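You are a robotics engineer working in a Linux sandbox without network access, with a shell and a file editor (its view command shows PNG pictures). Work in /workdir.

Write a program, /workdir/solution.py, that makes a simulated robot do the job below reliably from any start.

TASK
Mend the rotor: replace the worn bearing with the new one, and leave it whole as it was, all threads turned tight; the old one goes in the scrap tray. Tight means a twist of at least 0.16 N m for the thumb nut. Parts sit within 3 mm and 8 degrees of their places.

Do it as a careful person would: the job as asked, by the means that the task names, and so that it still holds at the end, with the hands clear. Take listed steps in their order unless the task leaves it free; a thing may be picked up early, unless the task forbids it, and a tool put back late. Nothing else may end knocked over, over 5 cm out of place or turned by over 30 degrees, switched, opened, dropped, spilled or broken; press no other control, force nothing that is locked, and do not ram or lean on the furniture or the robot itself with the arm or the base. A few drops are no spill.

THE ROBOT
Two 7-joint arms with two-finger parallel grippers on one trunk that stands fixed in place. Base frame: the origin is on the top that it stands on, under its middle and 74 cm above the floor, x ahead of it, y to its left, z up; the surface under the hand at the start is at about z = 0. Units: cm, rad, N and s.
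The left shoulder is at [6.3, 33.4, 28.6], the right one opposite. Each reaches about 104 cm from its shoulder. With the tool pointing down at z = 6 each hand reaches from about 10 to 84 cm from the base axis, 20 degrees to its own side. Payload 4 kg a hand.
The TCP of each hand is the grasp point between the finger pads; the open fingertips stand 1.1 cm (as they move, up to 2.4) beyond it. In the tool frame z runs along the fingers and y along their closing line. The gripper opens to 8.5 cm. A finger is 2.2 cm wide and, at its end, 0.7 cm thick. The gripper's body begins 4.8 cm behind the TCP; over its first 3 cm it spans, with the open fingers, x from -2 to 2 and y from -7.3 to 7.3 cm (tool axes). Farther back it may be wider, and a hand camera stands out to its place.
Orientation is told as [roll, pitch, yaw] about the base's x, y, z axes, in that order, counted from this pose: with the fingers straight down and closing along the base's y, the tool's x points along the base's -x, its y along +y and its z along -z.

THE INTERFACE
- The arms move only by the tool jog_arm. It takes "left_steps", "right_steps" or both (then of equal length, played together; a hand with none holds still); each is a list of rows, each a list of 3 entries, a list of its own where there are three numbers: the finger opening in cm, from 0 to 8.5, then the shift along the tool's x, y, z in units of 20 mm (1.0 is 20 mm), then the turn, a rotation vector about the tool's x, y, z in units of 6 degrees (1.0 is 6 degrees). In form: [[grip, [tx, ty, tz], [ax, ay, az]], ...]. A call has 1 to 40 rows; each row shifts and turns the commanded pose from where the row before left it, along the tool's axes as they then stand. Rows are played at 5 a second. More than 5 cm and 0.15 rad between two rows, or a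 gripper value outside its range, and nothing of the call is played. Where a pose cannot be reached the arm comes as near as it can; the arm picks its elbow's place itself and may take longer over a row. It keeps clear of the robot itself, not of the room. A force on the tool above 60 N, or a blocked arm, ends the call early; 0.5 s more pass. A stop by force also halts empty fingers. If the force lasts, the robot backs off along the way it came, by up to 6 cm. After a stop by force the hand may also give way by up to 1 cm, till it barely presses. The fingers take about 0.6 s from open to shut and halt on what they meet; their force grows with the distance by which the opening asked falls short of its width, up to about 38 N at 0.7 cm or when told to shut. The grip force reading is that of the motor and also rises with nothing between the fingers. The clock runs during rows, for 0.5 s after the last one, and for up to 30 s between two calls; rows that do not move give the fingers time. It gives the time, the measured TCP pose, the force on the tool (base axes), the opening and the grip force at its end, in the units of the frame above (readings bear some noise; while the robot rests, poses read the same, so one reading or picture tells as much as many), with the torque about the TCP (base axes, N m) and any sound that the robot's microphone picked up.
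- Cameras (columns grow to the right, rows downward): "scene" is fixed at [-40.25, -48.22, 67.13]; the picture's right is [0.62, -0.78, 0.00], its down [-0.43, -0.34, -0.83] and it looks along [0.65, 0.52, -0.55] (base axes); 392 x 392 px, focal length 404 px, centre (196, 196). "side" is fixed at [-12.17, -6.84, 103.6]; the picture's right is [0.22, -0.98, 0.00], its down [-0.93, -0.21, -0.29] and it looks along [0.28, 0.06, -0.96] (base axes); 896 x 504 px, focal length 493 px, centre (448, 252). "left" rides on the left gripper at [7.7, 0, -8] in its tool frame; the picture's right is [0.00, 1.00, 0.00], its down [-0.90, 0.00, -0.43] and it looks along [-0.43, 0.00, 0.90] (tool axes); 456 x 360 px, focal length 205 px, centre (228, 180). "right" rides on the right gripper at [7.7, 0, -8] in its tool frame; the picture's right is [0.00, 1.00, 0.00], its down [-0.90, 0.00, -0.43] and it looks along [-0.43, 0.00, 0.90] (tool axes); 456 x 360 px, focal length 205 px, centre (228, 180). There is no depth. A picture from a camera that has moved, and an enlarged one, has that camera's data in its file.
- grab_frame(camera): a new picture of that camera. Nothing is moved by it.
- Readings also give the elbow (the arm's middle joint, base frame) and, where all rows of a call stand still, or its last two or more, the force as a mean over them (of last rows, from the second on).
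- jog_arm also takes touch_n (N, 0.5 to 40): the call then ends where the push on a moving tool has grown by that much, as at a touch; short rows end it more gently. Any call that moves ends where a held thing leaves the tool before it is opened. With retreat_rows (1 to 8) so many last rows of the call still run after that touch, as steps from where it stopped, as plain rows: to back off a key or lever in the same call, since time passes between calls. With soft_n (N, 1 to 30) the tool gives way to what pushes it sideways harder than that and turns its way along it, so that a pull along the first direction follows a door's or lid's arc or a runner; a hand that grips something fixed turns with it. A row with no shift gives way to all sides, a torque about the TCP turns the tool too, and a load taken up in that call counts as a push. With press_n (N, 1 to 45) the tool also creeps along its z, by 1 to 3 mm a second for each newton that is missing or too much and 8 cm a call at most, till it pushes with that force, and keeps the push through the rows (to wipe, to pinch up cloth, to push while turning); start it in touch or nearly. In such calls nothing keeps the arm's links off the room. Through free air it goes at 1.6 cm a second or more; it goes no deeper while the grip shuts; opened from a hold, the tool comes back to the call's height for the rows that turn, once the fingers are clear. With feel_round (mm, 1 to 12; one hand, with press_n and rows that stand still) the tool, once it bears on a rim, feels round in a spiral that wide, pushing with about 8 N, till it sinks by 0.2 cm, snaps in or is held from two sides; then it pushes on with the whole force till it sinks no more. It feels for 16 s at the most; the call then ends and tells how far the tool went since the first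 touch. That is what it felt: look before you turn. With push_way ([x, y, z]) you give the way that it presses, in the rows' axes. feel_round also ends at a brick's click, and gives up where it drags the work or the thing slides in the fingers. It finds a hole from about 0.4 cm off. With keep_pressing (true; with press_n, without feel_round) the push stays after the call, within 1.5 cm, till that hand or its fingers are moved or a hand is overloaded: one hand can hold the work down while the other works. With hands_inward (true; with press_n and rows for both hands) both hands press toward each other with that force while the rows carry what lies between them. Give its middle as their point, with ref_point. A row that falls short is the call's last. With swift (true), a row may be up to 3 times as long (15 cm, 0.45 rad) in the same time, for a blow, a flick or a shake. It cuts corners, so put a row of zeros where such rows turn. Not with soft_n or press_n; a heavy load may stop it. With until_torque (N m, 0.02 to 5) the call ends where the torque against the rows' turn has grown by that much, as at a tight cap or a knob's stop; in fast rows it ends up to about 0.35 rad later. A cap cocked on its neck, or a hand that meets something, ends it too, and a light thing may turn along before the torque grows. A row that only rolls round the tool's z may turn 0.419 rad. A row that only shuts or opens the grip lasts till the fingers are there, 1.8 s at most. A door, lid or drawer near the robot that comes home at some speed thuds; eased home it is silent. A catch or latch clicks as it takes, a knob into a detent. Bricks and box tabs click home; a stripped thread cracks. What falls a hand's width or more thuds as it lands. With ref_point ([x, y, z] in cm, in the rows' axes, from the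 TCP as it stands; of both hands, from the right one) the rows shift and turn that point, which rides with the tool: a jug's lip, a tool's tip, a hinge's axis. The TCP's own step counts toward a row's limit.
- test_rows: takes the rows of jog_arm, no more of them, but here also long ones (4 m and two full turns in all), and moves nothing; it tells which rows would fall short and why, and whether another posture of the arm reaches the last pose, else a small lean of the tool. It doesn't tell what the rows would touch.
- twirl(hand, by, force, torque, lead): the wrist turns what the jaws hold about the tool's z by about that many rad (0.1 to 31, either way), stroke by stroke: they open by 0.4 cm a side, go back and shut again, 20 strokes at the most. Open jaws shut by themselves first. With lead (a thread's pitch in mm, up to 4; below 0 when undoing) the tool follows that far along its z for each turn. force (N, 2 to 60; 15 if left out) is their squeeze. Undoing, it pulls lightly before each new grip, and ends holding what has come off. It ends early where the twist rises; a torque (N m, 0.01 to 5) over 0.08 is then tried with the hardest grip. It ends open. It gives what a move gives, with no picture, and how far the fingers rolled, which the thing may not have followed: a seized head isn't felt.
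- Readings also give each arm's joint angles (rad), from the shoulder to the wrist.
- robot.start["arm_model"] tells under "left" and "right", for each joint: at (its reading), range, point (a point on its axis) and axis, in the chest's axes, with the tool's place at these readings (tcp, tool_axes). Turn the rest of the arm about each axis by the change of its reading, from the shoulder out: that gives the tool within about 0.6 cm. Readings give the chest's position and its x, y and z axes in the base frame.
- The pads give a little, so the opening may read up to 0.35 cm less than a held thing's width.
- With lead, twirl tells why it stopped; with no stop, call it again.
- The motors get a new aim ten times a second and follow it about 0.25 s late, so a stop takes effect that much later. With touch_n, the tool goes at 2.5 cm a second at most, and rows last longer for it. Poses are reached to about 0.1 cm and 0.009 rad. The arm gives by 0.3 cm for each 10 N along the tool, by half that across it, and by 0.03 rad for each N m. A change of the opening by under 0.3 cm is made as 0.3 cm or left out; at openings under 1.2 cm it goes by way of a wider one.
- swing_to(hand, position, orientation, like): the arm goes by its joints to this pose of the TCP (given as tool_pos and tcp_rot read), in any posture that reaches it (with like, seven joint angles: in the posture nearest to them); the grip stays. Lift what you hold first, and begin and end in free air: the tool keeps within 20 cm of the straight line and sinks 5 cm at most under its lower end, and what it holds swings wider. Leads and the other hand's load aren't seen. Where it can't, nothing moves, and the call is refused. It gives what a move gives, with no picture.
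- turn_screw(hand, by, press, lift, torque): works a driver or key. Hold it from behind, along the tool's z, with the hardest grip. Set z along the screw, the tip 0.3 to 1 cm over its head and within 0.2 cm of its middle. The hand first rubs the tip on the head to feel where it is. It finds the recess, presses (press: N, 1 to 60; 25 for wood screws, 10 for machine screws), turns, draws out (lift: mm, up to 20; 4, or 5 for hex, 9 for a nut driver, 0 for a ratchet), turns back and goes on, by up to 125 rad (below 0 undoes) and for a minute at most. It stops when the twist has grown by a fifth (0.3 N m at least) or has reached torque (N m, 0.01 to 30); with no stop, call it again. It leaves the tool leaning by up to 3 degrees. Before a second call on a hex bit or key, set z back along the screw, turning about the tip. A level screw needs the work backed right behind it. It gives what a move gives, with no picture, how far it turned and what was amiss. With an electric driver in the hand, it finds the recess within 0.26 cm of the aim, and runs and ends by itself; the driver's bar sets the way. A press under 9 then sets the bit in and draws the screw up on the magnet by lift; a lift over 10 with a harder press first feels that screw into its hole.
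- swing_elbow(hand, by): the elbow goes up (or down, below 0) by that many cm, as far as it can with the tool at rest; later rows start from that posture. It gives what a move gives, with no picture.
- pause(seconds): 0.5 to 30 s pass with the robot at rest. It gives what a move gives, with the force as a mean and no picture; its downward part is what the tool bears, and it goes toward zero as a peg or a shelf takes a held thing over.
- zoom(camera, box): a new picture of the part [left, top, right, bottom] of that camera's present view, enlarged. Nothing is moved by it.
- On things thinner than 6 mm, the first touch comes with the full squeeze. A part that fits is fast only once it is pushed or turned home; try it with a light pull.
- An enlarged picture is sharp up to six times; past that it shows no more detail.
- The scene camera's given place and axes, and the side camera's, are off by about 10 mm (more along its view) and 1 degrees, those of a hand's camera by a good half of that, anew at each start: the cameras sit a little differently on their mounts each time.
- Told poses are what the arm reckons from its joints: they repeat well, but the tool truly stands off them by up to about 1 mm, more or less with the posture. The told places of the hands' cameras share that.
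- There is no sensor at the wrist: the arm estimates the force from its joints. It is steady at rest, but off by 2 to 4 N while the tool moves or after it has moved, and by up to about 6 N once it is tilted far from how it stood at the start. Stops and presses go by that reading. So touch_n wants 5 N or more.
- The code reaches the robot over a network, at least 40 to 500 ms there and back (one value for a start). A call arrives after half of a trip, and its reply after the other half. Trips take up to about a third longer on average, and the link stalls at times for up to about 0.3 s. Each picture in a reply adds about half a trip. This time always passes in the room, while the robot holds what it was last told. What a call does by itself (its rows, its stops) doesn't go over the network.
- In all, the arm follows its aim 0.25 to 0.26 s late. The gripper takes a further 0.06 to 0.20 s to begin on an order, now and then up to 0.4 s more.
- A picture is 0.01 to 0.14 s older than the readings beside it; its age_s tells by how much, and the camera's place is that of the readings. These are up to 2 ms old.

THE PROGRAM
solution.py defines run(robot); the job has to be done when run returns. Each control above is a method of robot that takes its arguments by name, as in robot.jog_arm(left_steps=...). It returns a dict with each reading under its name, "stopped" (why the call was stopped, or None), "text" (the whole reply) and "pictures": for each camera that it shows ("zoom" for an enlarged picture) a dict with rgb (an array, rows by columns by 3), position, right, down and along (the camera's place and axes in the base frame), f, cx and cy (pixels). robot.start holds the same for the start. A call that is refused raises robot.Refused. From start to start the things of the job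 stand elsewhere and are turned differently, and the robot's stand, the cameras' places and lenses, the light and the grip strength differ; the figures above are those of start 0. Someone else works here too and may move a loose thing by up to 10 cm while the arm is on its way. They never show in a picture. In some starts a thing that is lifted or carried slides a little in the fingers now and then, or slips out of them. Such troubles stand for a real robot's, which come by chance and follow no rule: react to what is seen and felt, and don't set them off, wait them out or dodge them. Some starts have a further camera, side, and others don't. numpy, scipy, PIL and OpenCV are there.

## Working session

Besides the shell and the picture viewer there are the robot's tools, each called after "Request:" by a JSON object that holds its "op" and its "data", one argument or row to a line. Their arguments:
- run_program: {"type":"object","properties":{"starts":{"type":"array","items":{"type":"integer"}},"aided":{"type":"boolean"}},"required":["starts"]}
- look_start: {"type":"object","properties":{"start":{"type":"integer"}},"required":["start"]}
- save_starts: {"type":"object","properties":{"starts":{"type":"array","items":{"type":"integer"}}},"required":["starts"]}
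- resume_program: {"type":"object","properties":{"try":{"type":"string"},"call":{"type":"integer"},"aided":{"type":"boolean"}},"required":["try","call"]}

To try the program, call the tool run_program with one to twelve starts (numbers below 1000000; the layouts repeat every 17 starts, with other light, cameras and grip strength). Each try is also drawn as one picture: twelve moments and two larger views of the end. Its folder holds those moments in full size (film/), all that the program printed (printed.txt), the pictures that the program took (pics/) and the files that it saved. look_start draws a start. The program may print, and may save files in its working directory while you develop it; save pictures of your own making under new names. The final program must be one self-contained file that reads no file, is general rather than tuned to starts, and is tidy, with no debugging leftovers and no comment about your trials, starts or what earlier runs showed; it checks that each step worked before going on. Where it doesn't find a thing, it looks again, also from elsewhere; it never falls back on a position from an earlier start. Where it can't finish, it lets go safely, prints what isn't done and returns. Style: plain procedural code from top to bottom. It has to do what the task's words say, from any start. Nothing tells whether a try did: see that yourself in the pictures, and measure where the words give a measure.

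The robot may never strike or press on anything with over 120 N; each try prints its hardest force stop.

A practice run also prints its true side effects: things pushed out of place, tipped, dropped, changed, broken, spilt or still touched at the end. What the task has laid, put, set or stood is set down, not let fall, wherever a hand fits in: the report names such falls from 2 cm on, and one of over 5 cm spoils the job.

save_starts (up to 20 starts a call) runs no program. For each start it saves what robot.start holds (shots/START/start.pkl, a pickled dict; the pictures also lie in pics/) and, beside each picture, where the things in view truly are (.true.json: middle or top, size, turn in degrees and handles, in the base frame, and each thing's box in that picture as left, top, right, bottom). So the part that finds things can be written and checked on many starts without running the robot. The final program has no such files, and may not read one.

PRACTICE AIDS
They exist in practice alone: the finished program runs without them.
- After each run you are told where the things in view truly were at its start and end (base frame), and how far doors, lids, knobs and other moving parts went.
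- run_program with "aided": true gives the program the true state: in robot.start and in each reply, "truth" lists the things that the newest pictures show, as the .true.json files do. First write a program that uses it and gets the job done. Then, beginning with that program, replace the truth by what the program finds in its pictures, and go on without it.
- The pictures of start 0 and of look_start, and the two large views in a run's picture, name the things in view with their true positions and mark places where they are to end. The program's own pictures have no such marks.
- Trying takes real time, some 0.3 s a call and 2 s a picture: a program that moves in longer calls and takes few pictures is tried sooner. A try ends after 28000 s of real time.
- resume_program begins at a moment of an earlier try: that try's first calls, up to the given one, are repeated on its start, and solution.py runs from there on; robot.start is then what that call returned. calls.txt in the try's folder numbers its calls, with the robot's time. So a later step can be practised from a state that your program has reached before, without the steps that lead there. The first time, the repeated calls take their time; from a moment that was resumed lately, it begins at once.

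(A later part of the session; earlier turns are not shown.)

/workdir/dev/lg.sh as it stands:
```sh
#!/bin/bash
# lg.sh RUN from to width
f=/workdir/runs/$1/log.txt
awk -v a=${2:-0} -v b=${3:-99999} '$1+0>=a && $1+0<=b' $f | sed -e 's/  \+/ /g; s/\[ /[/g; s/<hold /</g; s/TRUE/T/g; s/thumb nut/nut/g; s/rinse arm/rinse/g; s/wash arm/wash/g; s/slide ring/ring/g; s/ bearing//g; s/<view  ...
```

View /tmp/a.png

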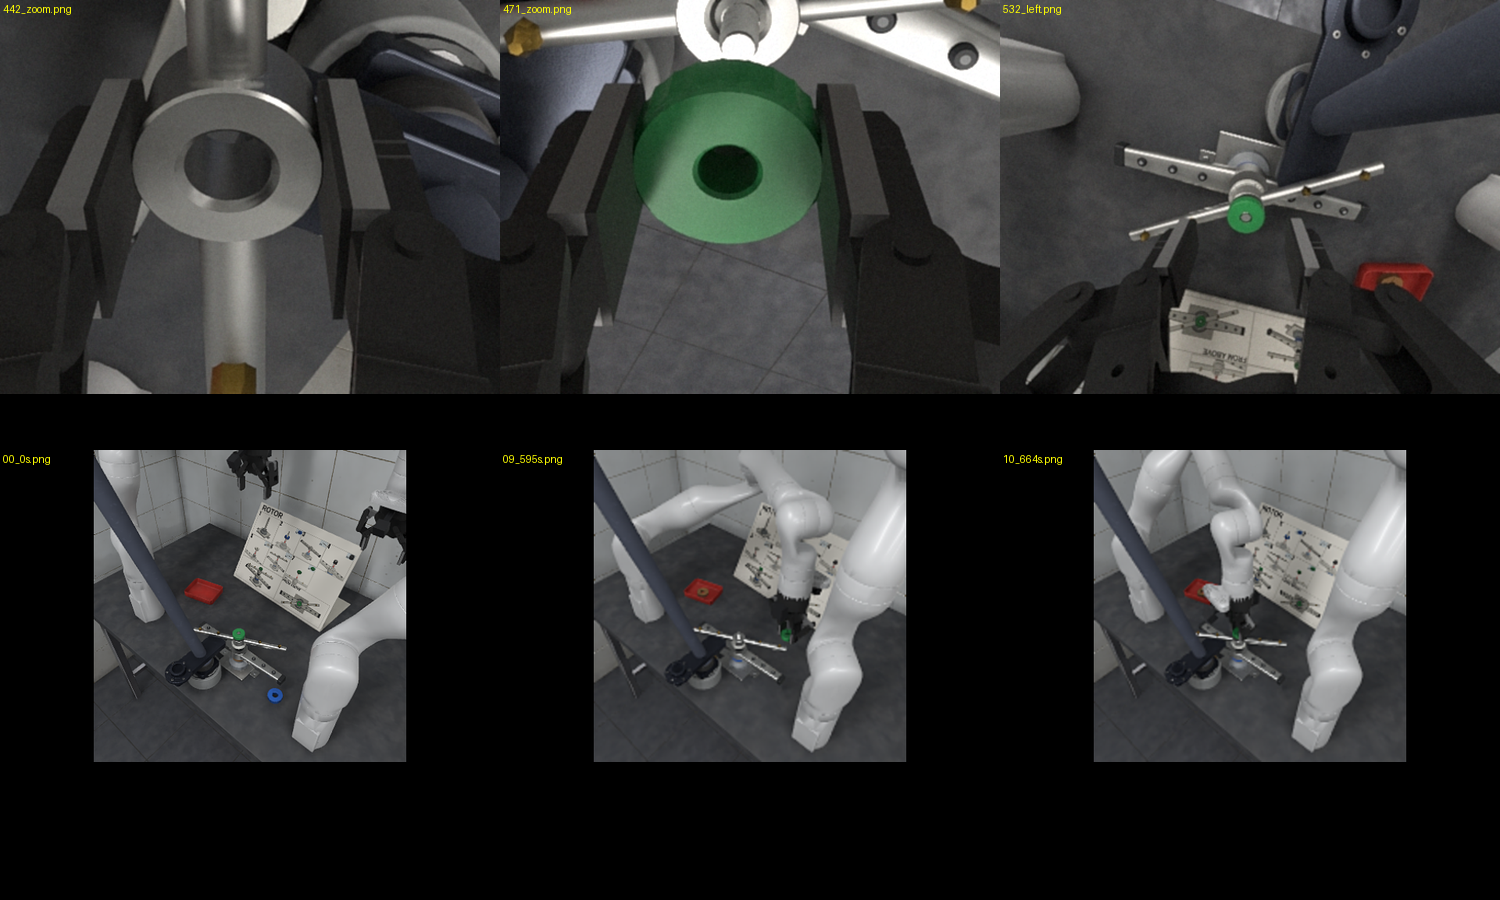

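```bash
cd /workdir; for r in runs/01[2-7]_*; do [ -f $r/log.txt ] && dev/lg.sh ${r#runs/} 0 9999 200 | grep -v 'end ' | awk -v r=${r#runs/} '/grip\(</{g=$0} /left the tool/{l=$0} /find_again\(\)/{print r; print "   " g; print "   " l; n=3; next} n>0{print "   " $0; n--}' | cut -c1-170; done; ls runs | grep -v mock | sed 's/_.*//' | uniq -c
```

```text
013_start6
    277.5 #161 grip(<rinse t0 a0 s180>) -> True p=[15.22 9.99 12.9 ] F=[-0.1 0.7 -0.4] M=[-0.22 0.16 0.16] w=3.4 g=32.5 T [15.2, 10.0, 11.4] yaw 115.0
    281.8 #164 !! jog_arm ['heard: thud', 'stopped in row 5 (right hand): the held thing left the tool; ']
    281.8 #164 locate(rinse, [[27.34 3.15 0]])
    284.7 #168 find_face(rinse, [27.34 3.15 2], 13) -> [28.74 5.09 2] T [28.8, 5.1, 1.3] yaw 90.0
    284.7 #168 arm_yaw([<view right>], rinse, [28.74 5.09 2], -150.00) -> -90.00 T [28.8, 5.1, 1.3] yaw 90.0
014_start12
    377.2 #216 grip(<nut t0 a0 s0>) -> True p=[3.52 16.75 15.73] F=[4.6 -0.8 -0.1] M=[-0.06 -0.44 -0.23] w=3.31 g=31.1 T [3.4, 17.8, 13.7] yaw -34.0
    385.2 #220 !! jog_arm ['stopped in row 2 (right hand): the held thing left the tool; ']
    391.1 #225 find_face(nut, [3.47 17.81 13.9 ], 0.40) -> [3.59 17.75 13.9 ] T [3.4, 17.8, 13.8] yaw 119.0
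    391.1 #225 take(nut)
    391.1 #225 undo_nut()
014_start12
    568.0 #328 grip(<worn t-30 a0 s0>) -> True p=[3.45 17.16 6.1 ] F=[-1.9 1.8 1.4] M=[-0.51 -0.35 -0.17] w=4.05 g=30.7 T [3.4, 17.8, 4.1] yaw -135.0
    604.0 #363 !! jog_arm ['stopped in row 3 (right hand): the held thing left the tool; ']
    605.5 #364 locate(worn, [[6.59 8.09 0]], 88.72)
    609.0 #368 find_face(worn, [6.59 8.09 1.2 ], 13) T [3.3, 17.8, 4.1] yaw -135.0
    617.6 #372 elbow [18.3, -16.98, 65.51] -> [12.01, -16.52, 66.81] dp [-0.02 0.01 -0.01] dt 2.4 [0.95 0.51 -0.68 1.52 0.33 1.22 1.97] [1.25 0.43 -0.19 1.53 0.09 1.19 2.
015_start12
    469.2 #277 grip(<worn t-30 a0 s0>) -> True p=[3.68 17.26 6.19] F=[-0.5 1.3 2] M=[-0.46 -0.17 0.05] w=4.21 g=31.1 T [3.5, 17.8, 4.1] yaw -135.0
    471.4 #278 !! jog_arm ['stopped in row 8 (right hand): the held thing left the tool; ']
    473.2 #279 take(worn)
    473.2 #279 pick(worn)
    474.5 #281 approach(<worn t-30 a0 s0>, [3.46 17.81 4.7 ], all, [rotor]) -> 105.00 q=[1.15 0.36 -0.48 2.03 0.1 0.28 0.18]
016_start2
    348.3 #242 grip(<wash t0 a-3.8 s0>) -> True p=[9.83 -8.8 7.5 ] F=[-0.1 0.5 0.6] M=[-0.04 0.08 -0.11] w=3.33 g=34.7 T [9.9, -5.0, 6.0] yaw -90.0
    349.9 #243 !! jog_arm ['stopped in row 6 (left hand): the held thing left the tool; ']
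    351.4 #244 take(wash)
    351.4 #244 pick(wash)
    352.8 #246 approach(<wash t0 a-3.8 s0>, [9.77 -5.02 7.3 ], [-89.59], [rotor]) -> -89.59 q=[1.24 0.4 -0.33 1.77 0.15 0.99 -0.07]
016_start20
    952.8 #583 grip(<wash t15 a-3.6 s180>) -> True p=[-12.98 -17.6 2.98] F=[0.8 -0.7 0.8] M=[0.21 0.13 0.15] w=3.36 g=38.7 T [-15.6, -14.9, 1.3] yaw 135.0
    961.1 #589 !! jog_arm ['heard: thud', 'stopped in row 5 (left hand): the held thing left the tool; ']
    962.6 #590 locate(wash, [[3.07 -11.29 21.09]], 23.08)
    966.0 #593 elbow [11.01, 18.2, 67.71] -> [7.09, 18.41, 67.99] dp [0.03 -0.01 0.04] dt 1.9 [1.28 0.39 -0.41 1.64 0.17 1.15 1.01] [1.53 0.36 -0.05 1.64 0.02 1.14 1.15] 
    966.9 #595 find_face(wash, [3.07 -11.29 2.6 ], 13) -> [-3.52 -9.14 2.6 ] T [-3.5, -9.2, 1.3] yaw 121.0
017_start54
   1193.3 #694 grip(<rinse t-30 a0 s202>) -> True p=[41.95 -36.41 2.96] F=[-1.7 -1.7 1.4] M=[0.1 -0.28 0.26] w=3.36 g=35.7 
   1195.2 #695 !! jog_arm ['stopped in row 5 (left hand): the held thing left the tool; ']
   1196.7 #696 locate(rinse, [[42.45 -36.94 14.61]], -249.93)
   1201.1 #701 find_face(rinse, [42.45 -36.94 2], 13) -> [41.42 -37.43 2] 
   1201.1 #701 arm_yaw([<view left>], rinse, [41.42 -37.43 2], -249.93) -> -250.43 
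017_start59
    271.8 #203 grip(<rinse t0 a0 s0>) -> True p=[9.71 -5.01 12.9 ] F=[-0.8 0.7 1.1] M=[-0.09 -0.16 0.31] w=3.39 g=38.0 
    276.2 #206 !! jog_arm ['heard: thud', 'stopped in row 8 (left hand): the held thing left the tool; ']
    277.4 #207 locate(rinse, [[32.43 -18.95 18.78]], -86.61)
    279.3 #211 find_face(rinse, [32.43 -18.95 2], 13) -> [27.44 -15.95 2] 
    279.3 #211 arm_yaw([<view left>], rinse, [27.44 -15.95 2], -86.61) -> -87.11 
017_start64
    329.4 #246 grip(<wash t0 a4.8 s180>) -> True p=[9.81 4.7 7.53] F=[-0.8 -1.7 0.6] M=[0.24 -0.02 0.2 ] w=3.25 g=31.9 
    331.1 #247 !! jog_arm ['stopped in row 7 (left hand): the held thing left the tool; ']
    332.5 #248 take(wash)
    332.5 #248 pick(wash)
    333.7 #250 approach(<wash t0 a4.8 s180>, [9.82 -0.11 7.3 ], [-89.93], [rotor]) -> -89.93 q=[0.92 0.13 -0.57 2.15 0.1 0.88 0.02]
017_start64
    354.1 #270 grip(<wash t0 a4.8 s180>) -> True p=[9.77 4.92 8.4 ] F=[2.4 -0.7 0] M=[-0.08 0.31 0.16] w=3.25 g=32.2 
    355.3 #271 !! jog_arm ['stopped in row 4 (left hand): the held thing left the tool; ']
    356.6 #272 take(wash)
    356.6 #272 pick(wash)
    357.9 #274 approach(<wash t0 a4.8 s180>, [9.82 -0.11 7.3 ], [-89.41], [rotor]) -> -89.41 q=[0.88 0.13 -0.61 2.15 0.1 0.88 0.01]
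017_start64
    513.7 #393 grip(<ring t0 a0 s0>) -> True p=[29.91 -26.23 2.39] F=[0.4 -0.6 0.4] M=[0.03 0.09 0.22] w=3.99 g=32.3 
    515.2 #394 !! jog_arm ['stopped in row 5 (left hand): the held thing left the tool; ']
    516.6 #395 locate(ring, [[29.83 -26.21 11.36]], -44.78)
    519.7 #400 find_face(ring, [29.83 -26.21 0.8 ], 13) -> [29.56 -26.28 0.8 ] 
    519.7 #400 take(ring)
017_start71
    798.4 #475 grip(<wash t-18 a3.6 s0>) -> True p=[40.53 -33.73 3.04] F=[-1.5 1.1 3.2] M=[-0.04 0.01 -0.17] w=3.36 g=38.9 
    800.4 #476 !! jog_arm ['stopped in row 6 (left hand): the held thing left the tool; ']
    801.9 #477 locate(wash, [[42.6 -37.22 19.2 ]], -60.52)
    805.1 #481 find_face(wash, [42.6 -37.22 2.6 ], 13) 
    809.0 #485 find_face(wash, [42.6 -37.22 2.6 ], 13) 
      1 002
      1 003
      1 004
      1 005
      1 006
      4 007
      1 008
      2 009
      2 010
      6 012
      6 013
     12 014
     12 015
     10 016
     12 017
```

```bash
cd /workdir && wc -l src/*.py && cat src/a_head.py && cat src/b_see.py
```

```text
  132 src/a_head.py
  237 src/b_see.py
  421 src/c_plan.py
  660 src/d_job.py
 1450 total
"""Mend the spray rotor: take it apart, swap the worn bearing for the new one and build it up again.

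One hand does the work while the other arm stands tall out of the way. Lengths are in cm, angles in degrees.
A part's place is the middle of its top face. The hand's yaw is the direction in which its camera stands out,
and its tilt is how far it leans that way.
"""
from contextlib import suppress
from itertools import product
from types import SimpleNamespace

import cv2
import numpy as np
from scipy import ndimage, optimize, signal, spatial
from scipy.spatial.transform import Rotation, Slerp

NUT, RINSE, RING, SPACER, WASH = "thumb nut", "rinse arm", "slide ring", "spacer", "wash arm"
WORN, NEW, TRAY, ROTOR = "worn bearing", "new bearing", "scrap tray", "rotor"
STACK = [NUT, RINSE, RING, SPACER, WASH]

# Ways to hold a part: (dislike, tilt of the hand, how far the hub is from the pads toward the camera,
# yaw of the hand against a spray arm).
ROUND_HOLDS = [(0, 0, 0, 0), (2, -30, 0, 0), (3, -40, 0, 0)]
RINSE_HOLDS = [(0, 0, 0, 0), (1.5, 0, 0, 22), (1.5, 0, 0, -22), (2, -30, 0, 0), (3, -30, 0, 22), (3, -30, 0, -22),
               (4, -40, 0, 22), (4, -40, 0, -22), (5, -30, 3.5, 0), (6, -40, 3.5, 0)]
WASH_HOLDS = [(0, 0, 3.8, 0), (1.5, 0, 4.8, 0), (2, 0, -3.8, 0), (1, -18, 3.6, 0), (3, 15, -3.6, 0), (3, -30, 0, 0),
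              (4, -40, 0, 0), (5, -25, 3.4, 0), (7, -40, 3.6, 0)]

# top: height of the top face on the spindle; rims: radii of the two edges on that face; bite: how far below it
# the fingertips go; reach and girth: half the length and width of a spray arm.
PARTS = {
    name: SimpleNamespace(top=top, height=height, radius=radius, rims=np.array(rims), bite=bite, reach=reach,
                          girth=girth, colour=colour, holds=holds)
    for name, top, height, radius, rims, bite, reach, girth, colour, holds in [
        (NUT, 13.9, 1.7, 1.7, (1.65, 0.6), 1.4, 0, 0, "green", ROUND_HOLDS),
        (RINSE, 12.1, 2.0, 1.7, (1.67, 0.92), 1.55, 13.5, 0.7, None, RINSE_HOLDS),
        (RING, 10.1, 0.8, 2.0, (1.97, 0.89), 0.68, 0, 0, None, ROUND_HOLDS),
        (SPACER, 9.3, 2.0, 1.35, (1.31, 0.9), 1.4, 0, 0, None, ROUND_HOLDS),
        (WASH, 7.3, 2.6, 2.4, (2.35, 0.92), 2.15, 15.8, 1.65, None, WASH_HOLDS),
        (WORN, 4.7, 1.2, 2.1, (2.08, 0.9), 1.08, 0, 0, "brown", ROUND_HOLDS),
        (NEW, 4.7, 1.2, 2.1, (2.08, 0.9), 1.08, 0, 0, "blue", ROUND_HOLDS)]}
SPINDLE_TOP = 13.9
ROTOR_SHAPE = [(4.5, 0.5), (3, 3.5), (0.8, SPINDLE_TOP)]  # radius and height of foot, housing and spindle
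PITCH = 0.15
TRAY_HALF, TRAY_FLOOR, TRAY_RIM = np.array([6.0, 4.5]), 0.4, 2.6
HUES = {"green": (110, 170), "blue": (200, 245), "red": (-18, 14), "brown": (14, 48)}

TRAVEL_HEIGHT = 19.5  # of the TCP: whatever it carries clears the spindle
FINGER_GAP = 1.3  # how much wider than a part the fingers open
UPPER_ARM, FOREARM, HAND_LENGTH, SHOULDER_HEIGHT = 42.1, 31.4, 30.95, 28.6
MAST_FOOT, MAST_HEAD = np.array([0.0, 0.0, 10.0]), np.array([-19.0, 0.0, 84.0])
MAST_BAR = np.array([[-9.3, 0, 9.5], [4.3, 0, 9.5]])
MAP_HALF, MAP_STEP = 60, 0.5
ALL_YAWS = np.arange(0.0, 360, 15)
UNFIT = 50  # the cost from which a pose is out of the question
DETOUR = 12  # the cost of laying a part down to take it another way
UP = np.array([0.0, 0.0, 1.0])


class Stuck(Exception):
    """The job cannot go on."""


class OutOfReach(Stuck):
    """A part can't be seen or can't be got at."""


class Slipped(Exception):
    """The held part has left the fingers."""


# ---------------------------------------------------------------- geometry

def heading(yaw):
    """The level unit vector(s) of that yaw."""
    angle = np.radians(yaw)
    return np.stack([np.cos(angle), np.sin(angle), np.zeros_like(angle)], -1)


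def azimuth(vector):
    return np.degrees(np.arctan2(vector[..., 1], vector[..., 0]))


def wrapped(angle, period=360):
    return (angle + period / 2) % period - period / 2


def attitude(yaw, tilt=0):
    """The tool's axes, as the columns of a matrix, for one or many yaws and tilts."""
    yaw, tilt = np.broadcast_arrays(yaw, np.radians(tilt))
    ahead, cos, sin = heading(yaw), np.cos(tilt)[..., None], np.sin(tilt)[..., None]
    return np.stack([ahead * cos - UP * sin, heading(yaw - 90), -ahead * sin - UP * cos], -1)


def yaw_and_tilt(axes):
    yaw = azimuth(axes[:, 1]) + 90
    return yaw, np.degrees(np.arctan2(-axes[:, 2] @ heading(yaw), -axes[2, 2]))


def at_height(point, height):
    return np.array([point[0], point[1], height], float)


def fingertip(opening):
    """How far the fingertips stand beyond the TCP."""
    return 5.715 * np.sqrt(1 - (opening / 11.43 - 0.103) ** 2) - 3.285


def make_hold(name, dislike, tilt, along, skew):
    """A way to hold a part, with the part's place in the tool frame."""
    part = PARTS[name]
    width = 2 * (part.girth if along else part.radius)
    axes, sine = attitude(0, tilt), np.sin(np.radians(tilt))
    tcp = np.array([-sine, 0, 1.1 * abs(sine) - part.bite]) - fingertip(width) * axes[:, 2]
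    return SimpleNamespace(name=name, dislike=dislike, tilt=tilt, along=along, skew=skew, width=width,
                           offset=axes.T @ (np.array([along, 0, 0]) - tcp))


HOLDS = {name: [make_hold(name, dislike, tilt, along, skew + end) for dislike, tilt, along, skew in part.holds
                for end in ((0, 180) if part.reach else (0,))] for name, part in PARTS.items()}


def hold_pose(hold, face, yaw):
    """The pose(s) of the tool that put the held part's top face there."""
    axes = attitude(yaw, hold.tilt)
    return face - axes @ hold.offset, axes


def supposing(job, **changes):
    """The job as it would stand with these changes."""
    return SimpleNamespace(**{**vars(job), **changes})


# ---------------------------------------------------------------- pictures

def make_view(job, picture, camera):
    """A picture in neutral colours, with its camera's pose as it is told."""
    rgb = picture["rgb"].astype(np.float32)
    if camera not in job.white:
        lit = rgb[(rgb.min(-1) > 25) & (rgb.max(-1) < 245)]
        job.white[camera] = np.median(lit.mean(1, keepdims=True) / lit, 0).astype(np.float32)
    return SimpleNamespace(rgb=rgb * job.white[camera], camera=camera, origin=np.array(picture["position"], float),
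                           axes=np.column_stack([picture["right"], picture["down"], picture["along"]]),
                           f=picture["f"], centre=np.array([picture["cx"], picture["cy"]], float))


def camera_pose(job, view):
    """The camera's pose, set right by what is known of how it sits on its mount."""
    fault = job.mount_fault.get(view.camera, np.zeros(6))
    return view.origin + view.axes @ fault[:3], view.axes @ Rotation.from_rotvec(fault[3:]).as_matrix()


def project(job, view, points):
    origin, axes = camera_pose(job, view)
    local = (points - origin) @ axes
    return view.centre + view.f * local[..., :2] / np.maximum(local[..., 2:], 1e-3)


def back_project(job, view, pixels, height):
    origin, axes = camera_pose(job, view)
    rays = (pixels - view.centre) / view.f @ axes[:, :2].T + axes[:, 2]
    return origin + rays * (height - origin[2]) / np.minimum(rays[..., 2:], -1e-3)


def sample(job, view, image, points):
    """The image's values at a two-dimensional array of points; zero out of view."""
    pixels = np.clip(project(job, view, points) - 0.5, -9, 9999).astype(np.float32)
    return cv2.remap(image, pixels[..., 0], pixels[..., 1], cv2.INTER_LINEAR)


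def level_grid(middle, half, step):
    ticks = np.arange(-round(half / step), round(half / step) + 1) * step
    x, y = np.meshgrid(ticks, ticks)
    return middle + np.stack([x, y, 0 * x], -1)


def grab(job, camera=None):
    camera = camera or job.hand
    return make_view(job, job.robot.grab_frame(camera=camera)["pictures"][camera], camera)


def close_up(job, point, half):
    """An enlarged picture of the hand's camera that spans so many cm to each side of the point."""
    lens = job.lenses[job.hand]
    local = (job.axes.T @ (point - job.pos) - lens.origin) @ lens.axes
    middle = lens.centre + lens.f * local[:2] / local[2]
    span = lens.f * (half + 0.8) * np.linalg.norm(local) / local[2] ** 2
    box = np.r_[np.maximum(middle - span, 0), np.minimum(middle + span, 2 * lens.centre)]
    if min(box[2:] - box[:2]) < 20:
        return grab(job)
    return make_view(job, job.robot.zoom(camera=job.hand, box=[int(v) for v in box])["pictures"]["zoom"], job.hand)


def coloured(rgb, colour):
    hue, saturation, value = np.moveaxis(cv2.cvtColor(rgb / 255, cv2.COLOR_RGB2HSV), -1, 0)
    low, high = HUES[colour]
    pale = 0.5 if colour in ("red", "blue") else 0.25
    return ((hue - low) % 360 < high - low) & (saturation > pale) & (value * saturation > 0.06)


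def colour_spots(job, view, name):
    """(doubt, place) of the patches that have the thing's colour and size and aren't printed on paper."""
    part = PARTS.get(name, SimpleNamespace(colour="red", radius=5.5, height=TRAY_RIM))
    top = part.top if name == NUT else part.height
    depth = 1.0 if name == NUT else part.height
    mask = coloured(view.rgb, part.colour)
    grey = view.rgb.mean(-1)
    patches, _ = ndimage.label(ndimage.binary_dilation(mask, iterations=2))
    spots = []
    for index in np.nonzero(np.bincount(patches[mask], minlength=1) >= 12)[0]:
        patch = mask & (patches == index)
        middle = np.argwhere(patch).mean(0)[::-1] + 0.5
        place = at_height(back_project(job, view, middle, top - depth / 2), top)
        if np.hypot(*place[:2]) > 75:
            continue
        rim = place + part.radius * heading(np.arange(0, 360, 20))
        outline = project(job, view, np.vstack([rim, rim - depth * UP])).astype(np.float32)
        size = patch.sum() / (0.9 * cv2.contourArea(cv2.convexHull(outline)))
        away = ndimage.distance_transform_edt(~patch) / np.ptp(outline[:, 0])
        around = grey[(away > 0.2) & (away < (0.4 if name == TRAY else 1.2))]
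        paper = np.mean(around > 1.25 * view.rgb[patch].max(1).mean())
        if 0.25 < size < 1.6 and paper < 0.7:
            spots.append((abs(np.log(size)) + 1.5 * paper, place))
    return sorted(spots, key=lambda spot: spot[0])


def slopes(image):
    """Gradients of the three colours' logarithms, as complex numbers."""
    logs = np.log(image + 15)
    return sum(unit * ndimage.gaussian_filter(logs, (1.2, 1.2, 0), order=order)
               for unit, order in ((1, (0, 1, 0)), (1j, (1, 0, 0))))


def fit_rims(slope, rims, middle, scale):
    """Refine the middle and the scale of circles with these radii (pixels) to the steepest slopes near them."""
    rays = heading(np.arange(0, 360, 5))[:, :2]
    for window in (5, 3):
        shifts, terms, misses = np.linspace(-window, window, 31), [], []
        for rim in rims:
            probes = (middle + rays[:, None] * (scale * rim + shifts)[:, None]).astype(np.float32)
            across = sum(cv2.remap(np.float32(values), probes[..., 0], probes[..., 1], cv2.INTER_LINEAR)
                         * rays[:, axis, None, None] for axis, values in enumerate((slope.real, slope.imag)))
            strength = np.linalg.norm(across, axis=-1)
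            peak = strength.argmax(1)
            seen = (peak > 0) & (peak < 30) & (strength.max(1) > 0.012)
            terms.append(np.column_stack([rays, np.full(len(rays), rim)])[seen])
            misses.append(shifts[peak][seen])
        terms, misses = np.vstack(terms), np.concatenate(misses)
        change = optimize.least_squares(lambda x: terms @ x - misses, np.zeros(3), loss="cauchy", f_scale=0.7).x
        middle, scale = middle + change[:2], scale + change[2]
    return middle, scale


def find_face(job, view, name, guess, search):
    """The middle of the part's top face, from its two round edges, within so many cm of the guess; or None.

    It is taken to be as high as the guess, unless a close look shows it clearly larger or smaller than that.
    """
    part, close = PARTS[name], search < 2
    scales = np.arange(0.92, 1.19, 0.02) if close else [1.0]
    step = max(0.025, 0.5 * np.linalg.norm(guess - view.origin) / view.f)
    size = int(scales[-1] * part.rims[0] / step) + 6
    grid = level_grid(guess, search + size * step, step)
    image = sample(job, view, view.rgb, grid)
    slope = slopes(image)
    edges = (slope ** 2).sum(-1)
    edges /= abs(edges) + 0.015 ** 2
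    spokes = level_grid(np.zeros(3), size * step, step) @ [1, 1j, 0] + 1e-9
    face = (abs(spokes) > part.rims[1]) & (abs(spokes) < part.rims[0])
    tint = coloured(image, part.colour) if part.colour else ~sum(coloured(image, c) for c in HUES).astype(bool)
    tinted = signal.fftconvolve(tint, face / face.sum(), "valid") > 0.6
    scores = []
    for scale in scales:
        rings = [np.exp(-0.5 * ((abs(spokes) - scale * rim) / (1.6 * step)) ** 2) for rim in part.rims]
        fits = [signal.fftconvolve(edges, ring / ring.sum() * spokes.conj() / spokes, "valid").real for ring in rings]
        scores.append(np.sqrt(np.maximum(fits, 0).prod(0)) * tinted - abs(scale - 1) / 2)
    if np.max(scores) < (0.28 if close else 0.4):
        return None
    index, row, column = np.unravel_index(np.argmax(scores), np.shape(scores))
    middle, scale = fit_rims(slope, part.rims / step, np.array([column, row]) + size, scales[index])
    face, origin = grid[0, 0] + step * np.append(middle, 0), camera_pose(job, view)[0]
    return origin + (face - origin) / scale if close and abs(scale - 1) > 0.05 else face


def arm_yaw(job, views, name, face, guess=0, span=90):
    """The yaw at which a spray arm with its hub there stands out best from what is beside it."""
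    part = PARTS[name]
    yaws = guess + np.arange(-span - 4, span + 4.1, 0.5)
    stations = np.linspace(4, part.reach - 1.2, 18)
    girth = part.girth - (0.025 * (stations - 4) if name == WASH else 0 * stations)
    stations, girth = np.r_[stations, -stations], np.r_[girth, girth]
    axis = face - UP * part.height / 2 + heading(yaws)[:, None] * stations[:, None]
    across = heading(yaws + 90)[:, None]
    score = np.zeros(len(yaws))
    for view in views:
        logs = np.log(view.rgb.mean(-1) + 15)
        for side in (-1, 1):
            inner, outer = (sample(job, view, logs, axis + side * across * (girth + shift)[:, None])
                            for shift in (-0.4, 0.45))
            score += np.where((inner > 0) & (outer > 0), np.clip(inner - outer, -0.3, 0.3), 0).sum(1)
        if name == RINSE:
            brass = cv2.GaussianBlur(np.float32(coloured(view.rgb, "brown")), (0, 0), 1)
            nozzles = face + heading(yaws)[:, None] * np.array([-11.5, -6.5, 6.5, 11.5])[:, None]
            score += 4 * sample(job, view, brass, nozzles).sum(1)
    return yaws[8:-8][ndimage.gaussian_filter1d(score, 2)[8:-8].argmax()]


def tray_outline(job, view, guess):
    """The tray's place and yaw, if most of its rim shows near the guess."""
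    grid = level_grid(at_height(guess, TRAY_RIM), 22, 0.2)
    red = coloured(sample(job, view, view.rgb, grid), "red")
    spokes, best = level_grid(np.zeros(3), 9, 0.2), (0.6, None)
    for yaw in range(0, 180, 3):
        beyond = (abs(spokes @ heading(yaw + np.array([0, 90])).T) - TRAY_HALF).max(-1)
        rim, around = (beyond > -1) & (beyond < 0), (beyond > 0) & (beyond < 1)
        fit = signal.fftconvolve(red, rim / rim.sum() - around / around.sum(), "same")
        if fit.max() > best[0]:
            best = fit.max(), SimpleNamespace(face=grid.reshape(-1, 3)[fit.argmax()], yaw=yaw)
    return best[1]


def table_votes(job, view):
    """For each cell of the map: 1 if this view shows bare table there, -1 if something else, 0 if it is hidden."""
    grid = level_grid(job.spindle, MAP_HALF, MAP_STEP)
    origin, axes = camera_pose(job, view)
    fingers = hand_spheres(view.opening)
    spheres = [np.column_stack([view.pos + fingers[:, :3] @ view.tool.T, fingers[:, 3] + 0.5])[fingers[:, 2] > -8]]
    rods = [(MAST_FOOT, MAST_HEAD, 2.4), (*MAST_BAR, 3.0)] + [(base, base + 50 * UP, 5) for base in job.bases.values()]
    spheres += [np.column_stack([np.linspace(first, last, 50), np.full(50, radius)]) for first, last, radius in rods]
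    hidden = np.zeros(view.rgb.shape[:2], np.uint8)
    for *middle, radius in np.vstack(spheres):
        depth = (middle - origin) @ axes[:, 2]
        if depth > 0.5 * np.linalg.norm(middle - origin):
            spot = project(job, view, np.array(middle))
            cv2.circle(hidden, (int(spot[0]), int(spot[1])), int(1.2 * view.f * radius / depth), 1, -1)
    shown = sample(job, view, 1 - np.float32(hidden), grid) > 0.99
    shown &= np.linalg.norm(grid - origin, axis=-1) < 2 * origin[2]
    image = sample(job, view, cv2.GaussianBlur(view.rgb, (0, 0), 1), grid) + 5
    near = shown & (np.linalg.norm(grid - at_height(origin, 0), axis=-1) < 30)
    tone = np.log(image / np.percentile(image[near], 40, axis=0))
    return shown * np.where((tone.mean(-1) < 0.55) & (np.ptp(tone, axis=-1) < 0.25), 1, -1)


def room_around(cells):
    """Each cell's distance to the nearest of these."""
    return ndimage.distance_transform_edt(~cells) * MAP_STEP if cells.any() else np.full(cells.shape, 99.0)


def update_map(job):
    """From all views so far: how far each cell is from anything but bare table, and from big unknown things."""
    grid = level_grid(job.spindle, MAP_HALF, MAP_STEP)
    votes = sum(table_votes(job, view) for view in job.overviews)
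    strange = (votes < 0) & (np.linalg.norm(grid - job.spindle, axis=-1) > 19)
    if TRAY in job.places:
        strange &= np.linalg.norm(grid - at_height(job.places[TRAY].face, 0), axis=-1) > 8
    cores = room_around(~strange) > 1.2
    patches, _ = ndimage.label(room_around(cores) < 5.5)
    big = np.zeros(cores.shape, np.uint8)
    for index in np.nonzero(np.bincount(patches[cores], minlength=1) * MAP_STEP ** 2 > 25)[0]:
        cv2.fillConvexPoly(big, cv2.convexHull(np.argwhere((cores & (patches == index)).T).astype(np.int32)), 1)
    job.big_room = room_around(big > 0) - 1.5
    job.bare_room = np.minimum(room_around(votes <= 0), job.big_room)


def map_value(job, cells, points):
    index = (points[..., :2] - job.spindle[:2] + MAP_HALF) / MAP_STEP
    index = np.clip(np.round(index).astype(int), 0, len(cells) - 1)
    return cells[index[..., 1], index[..., 0]]
```

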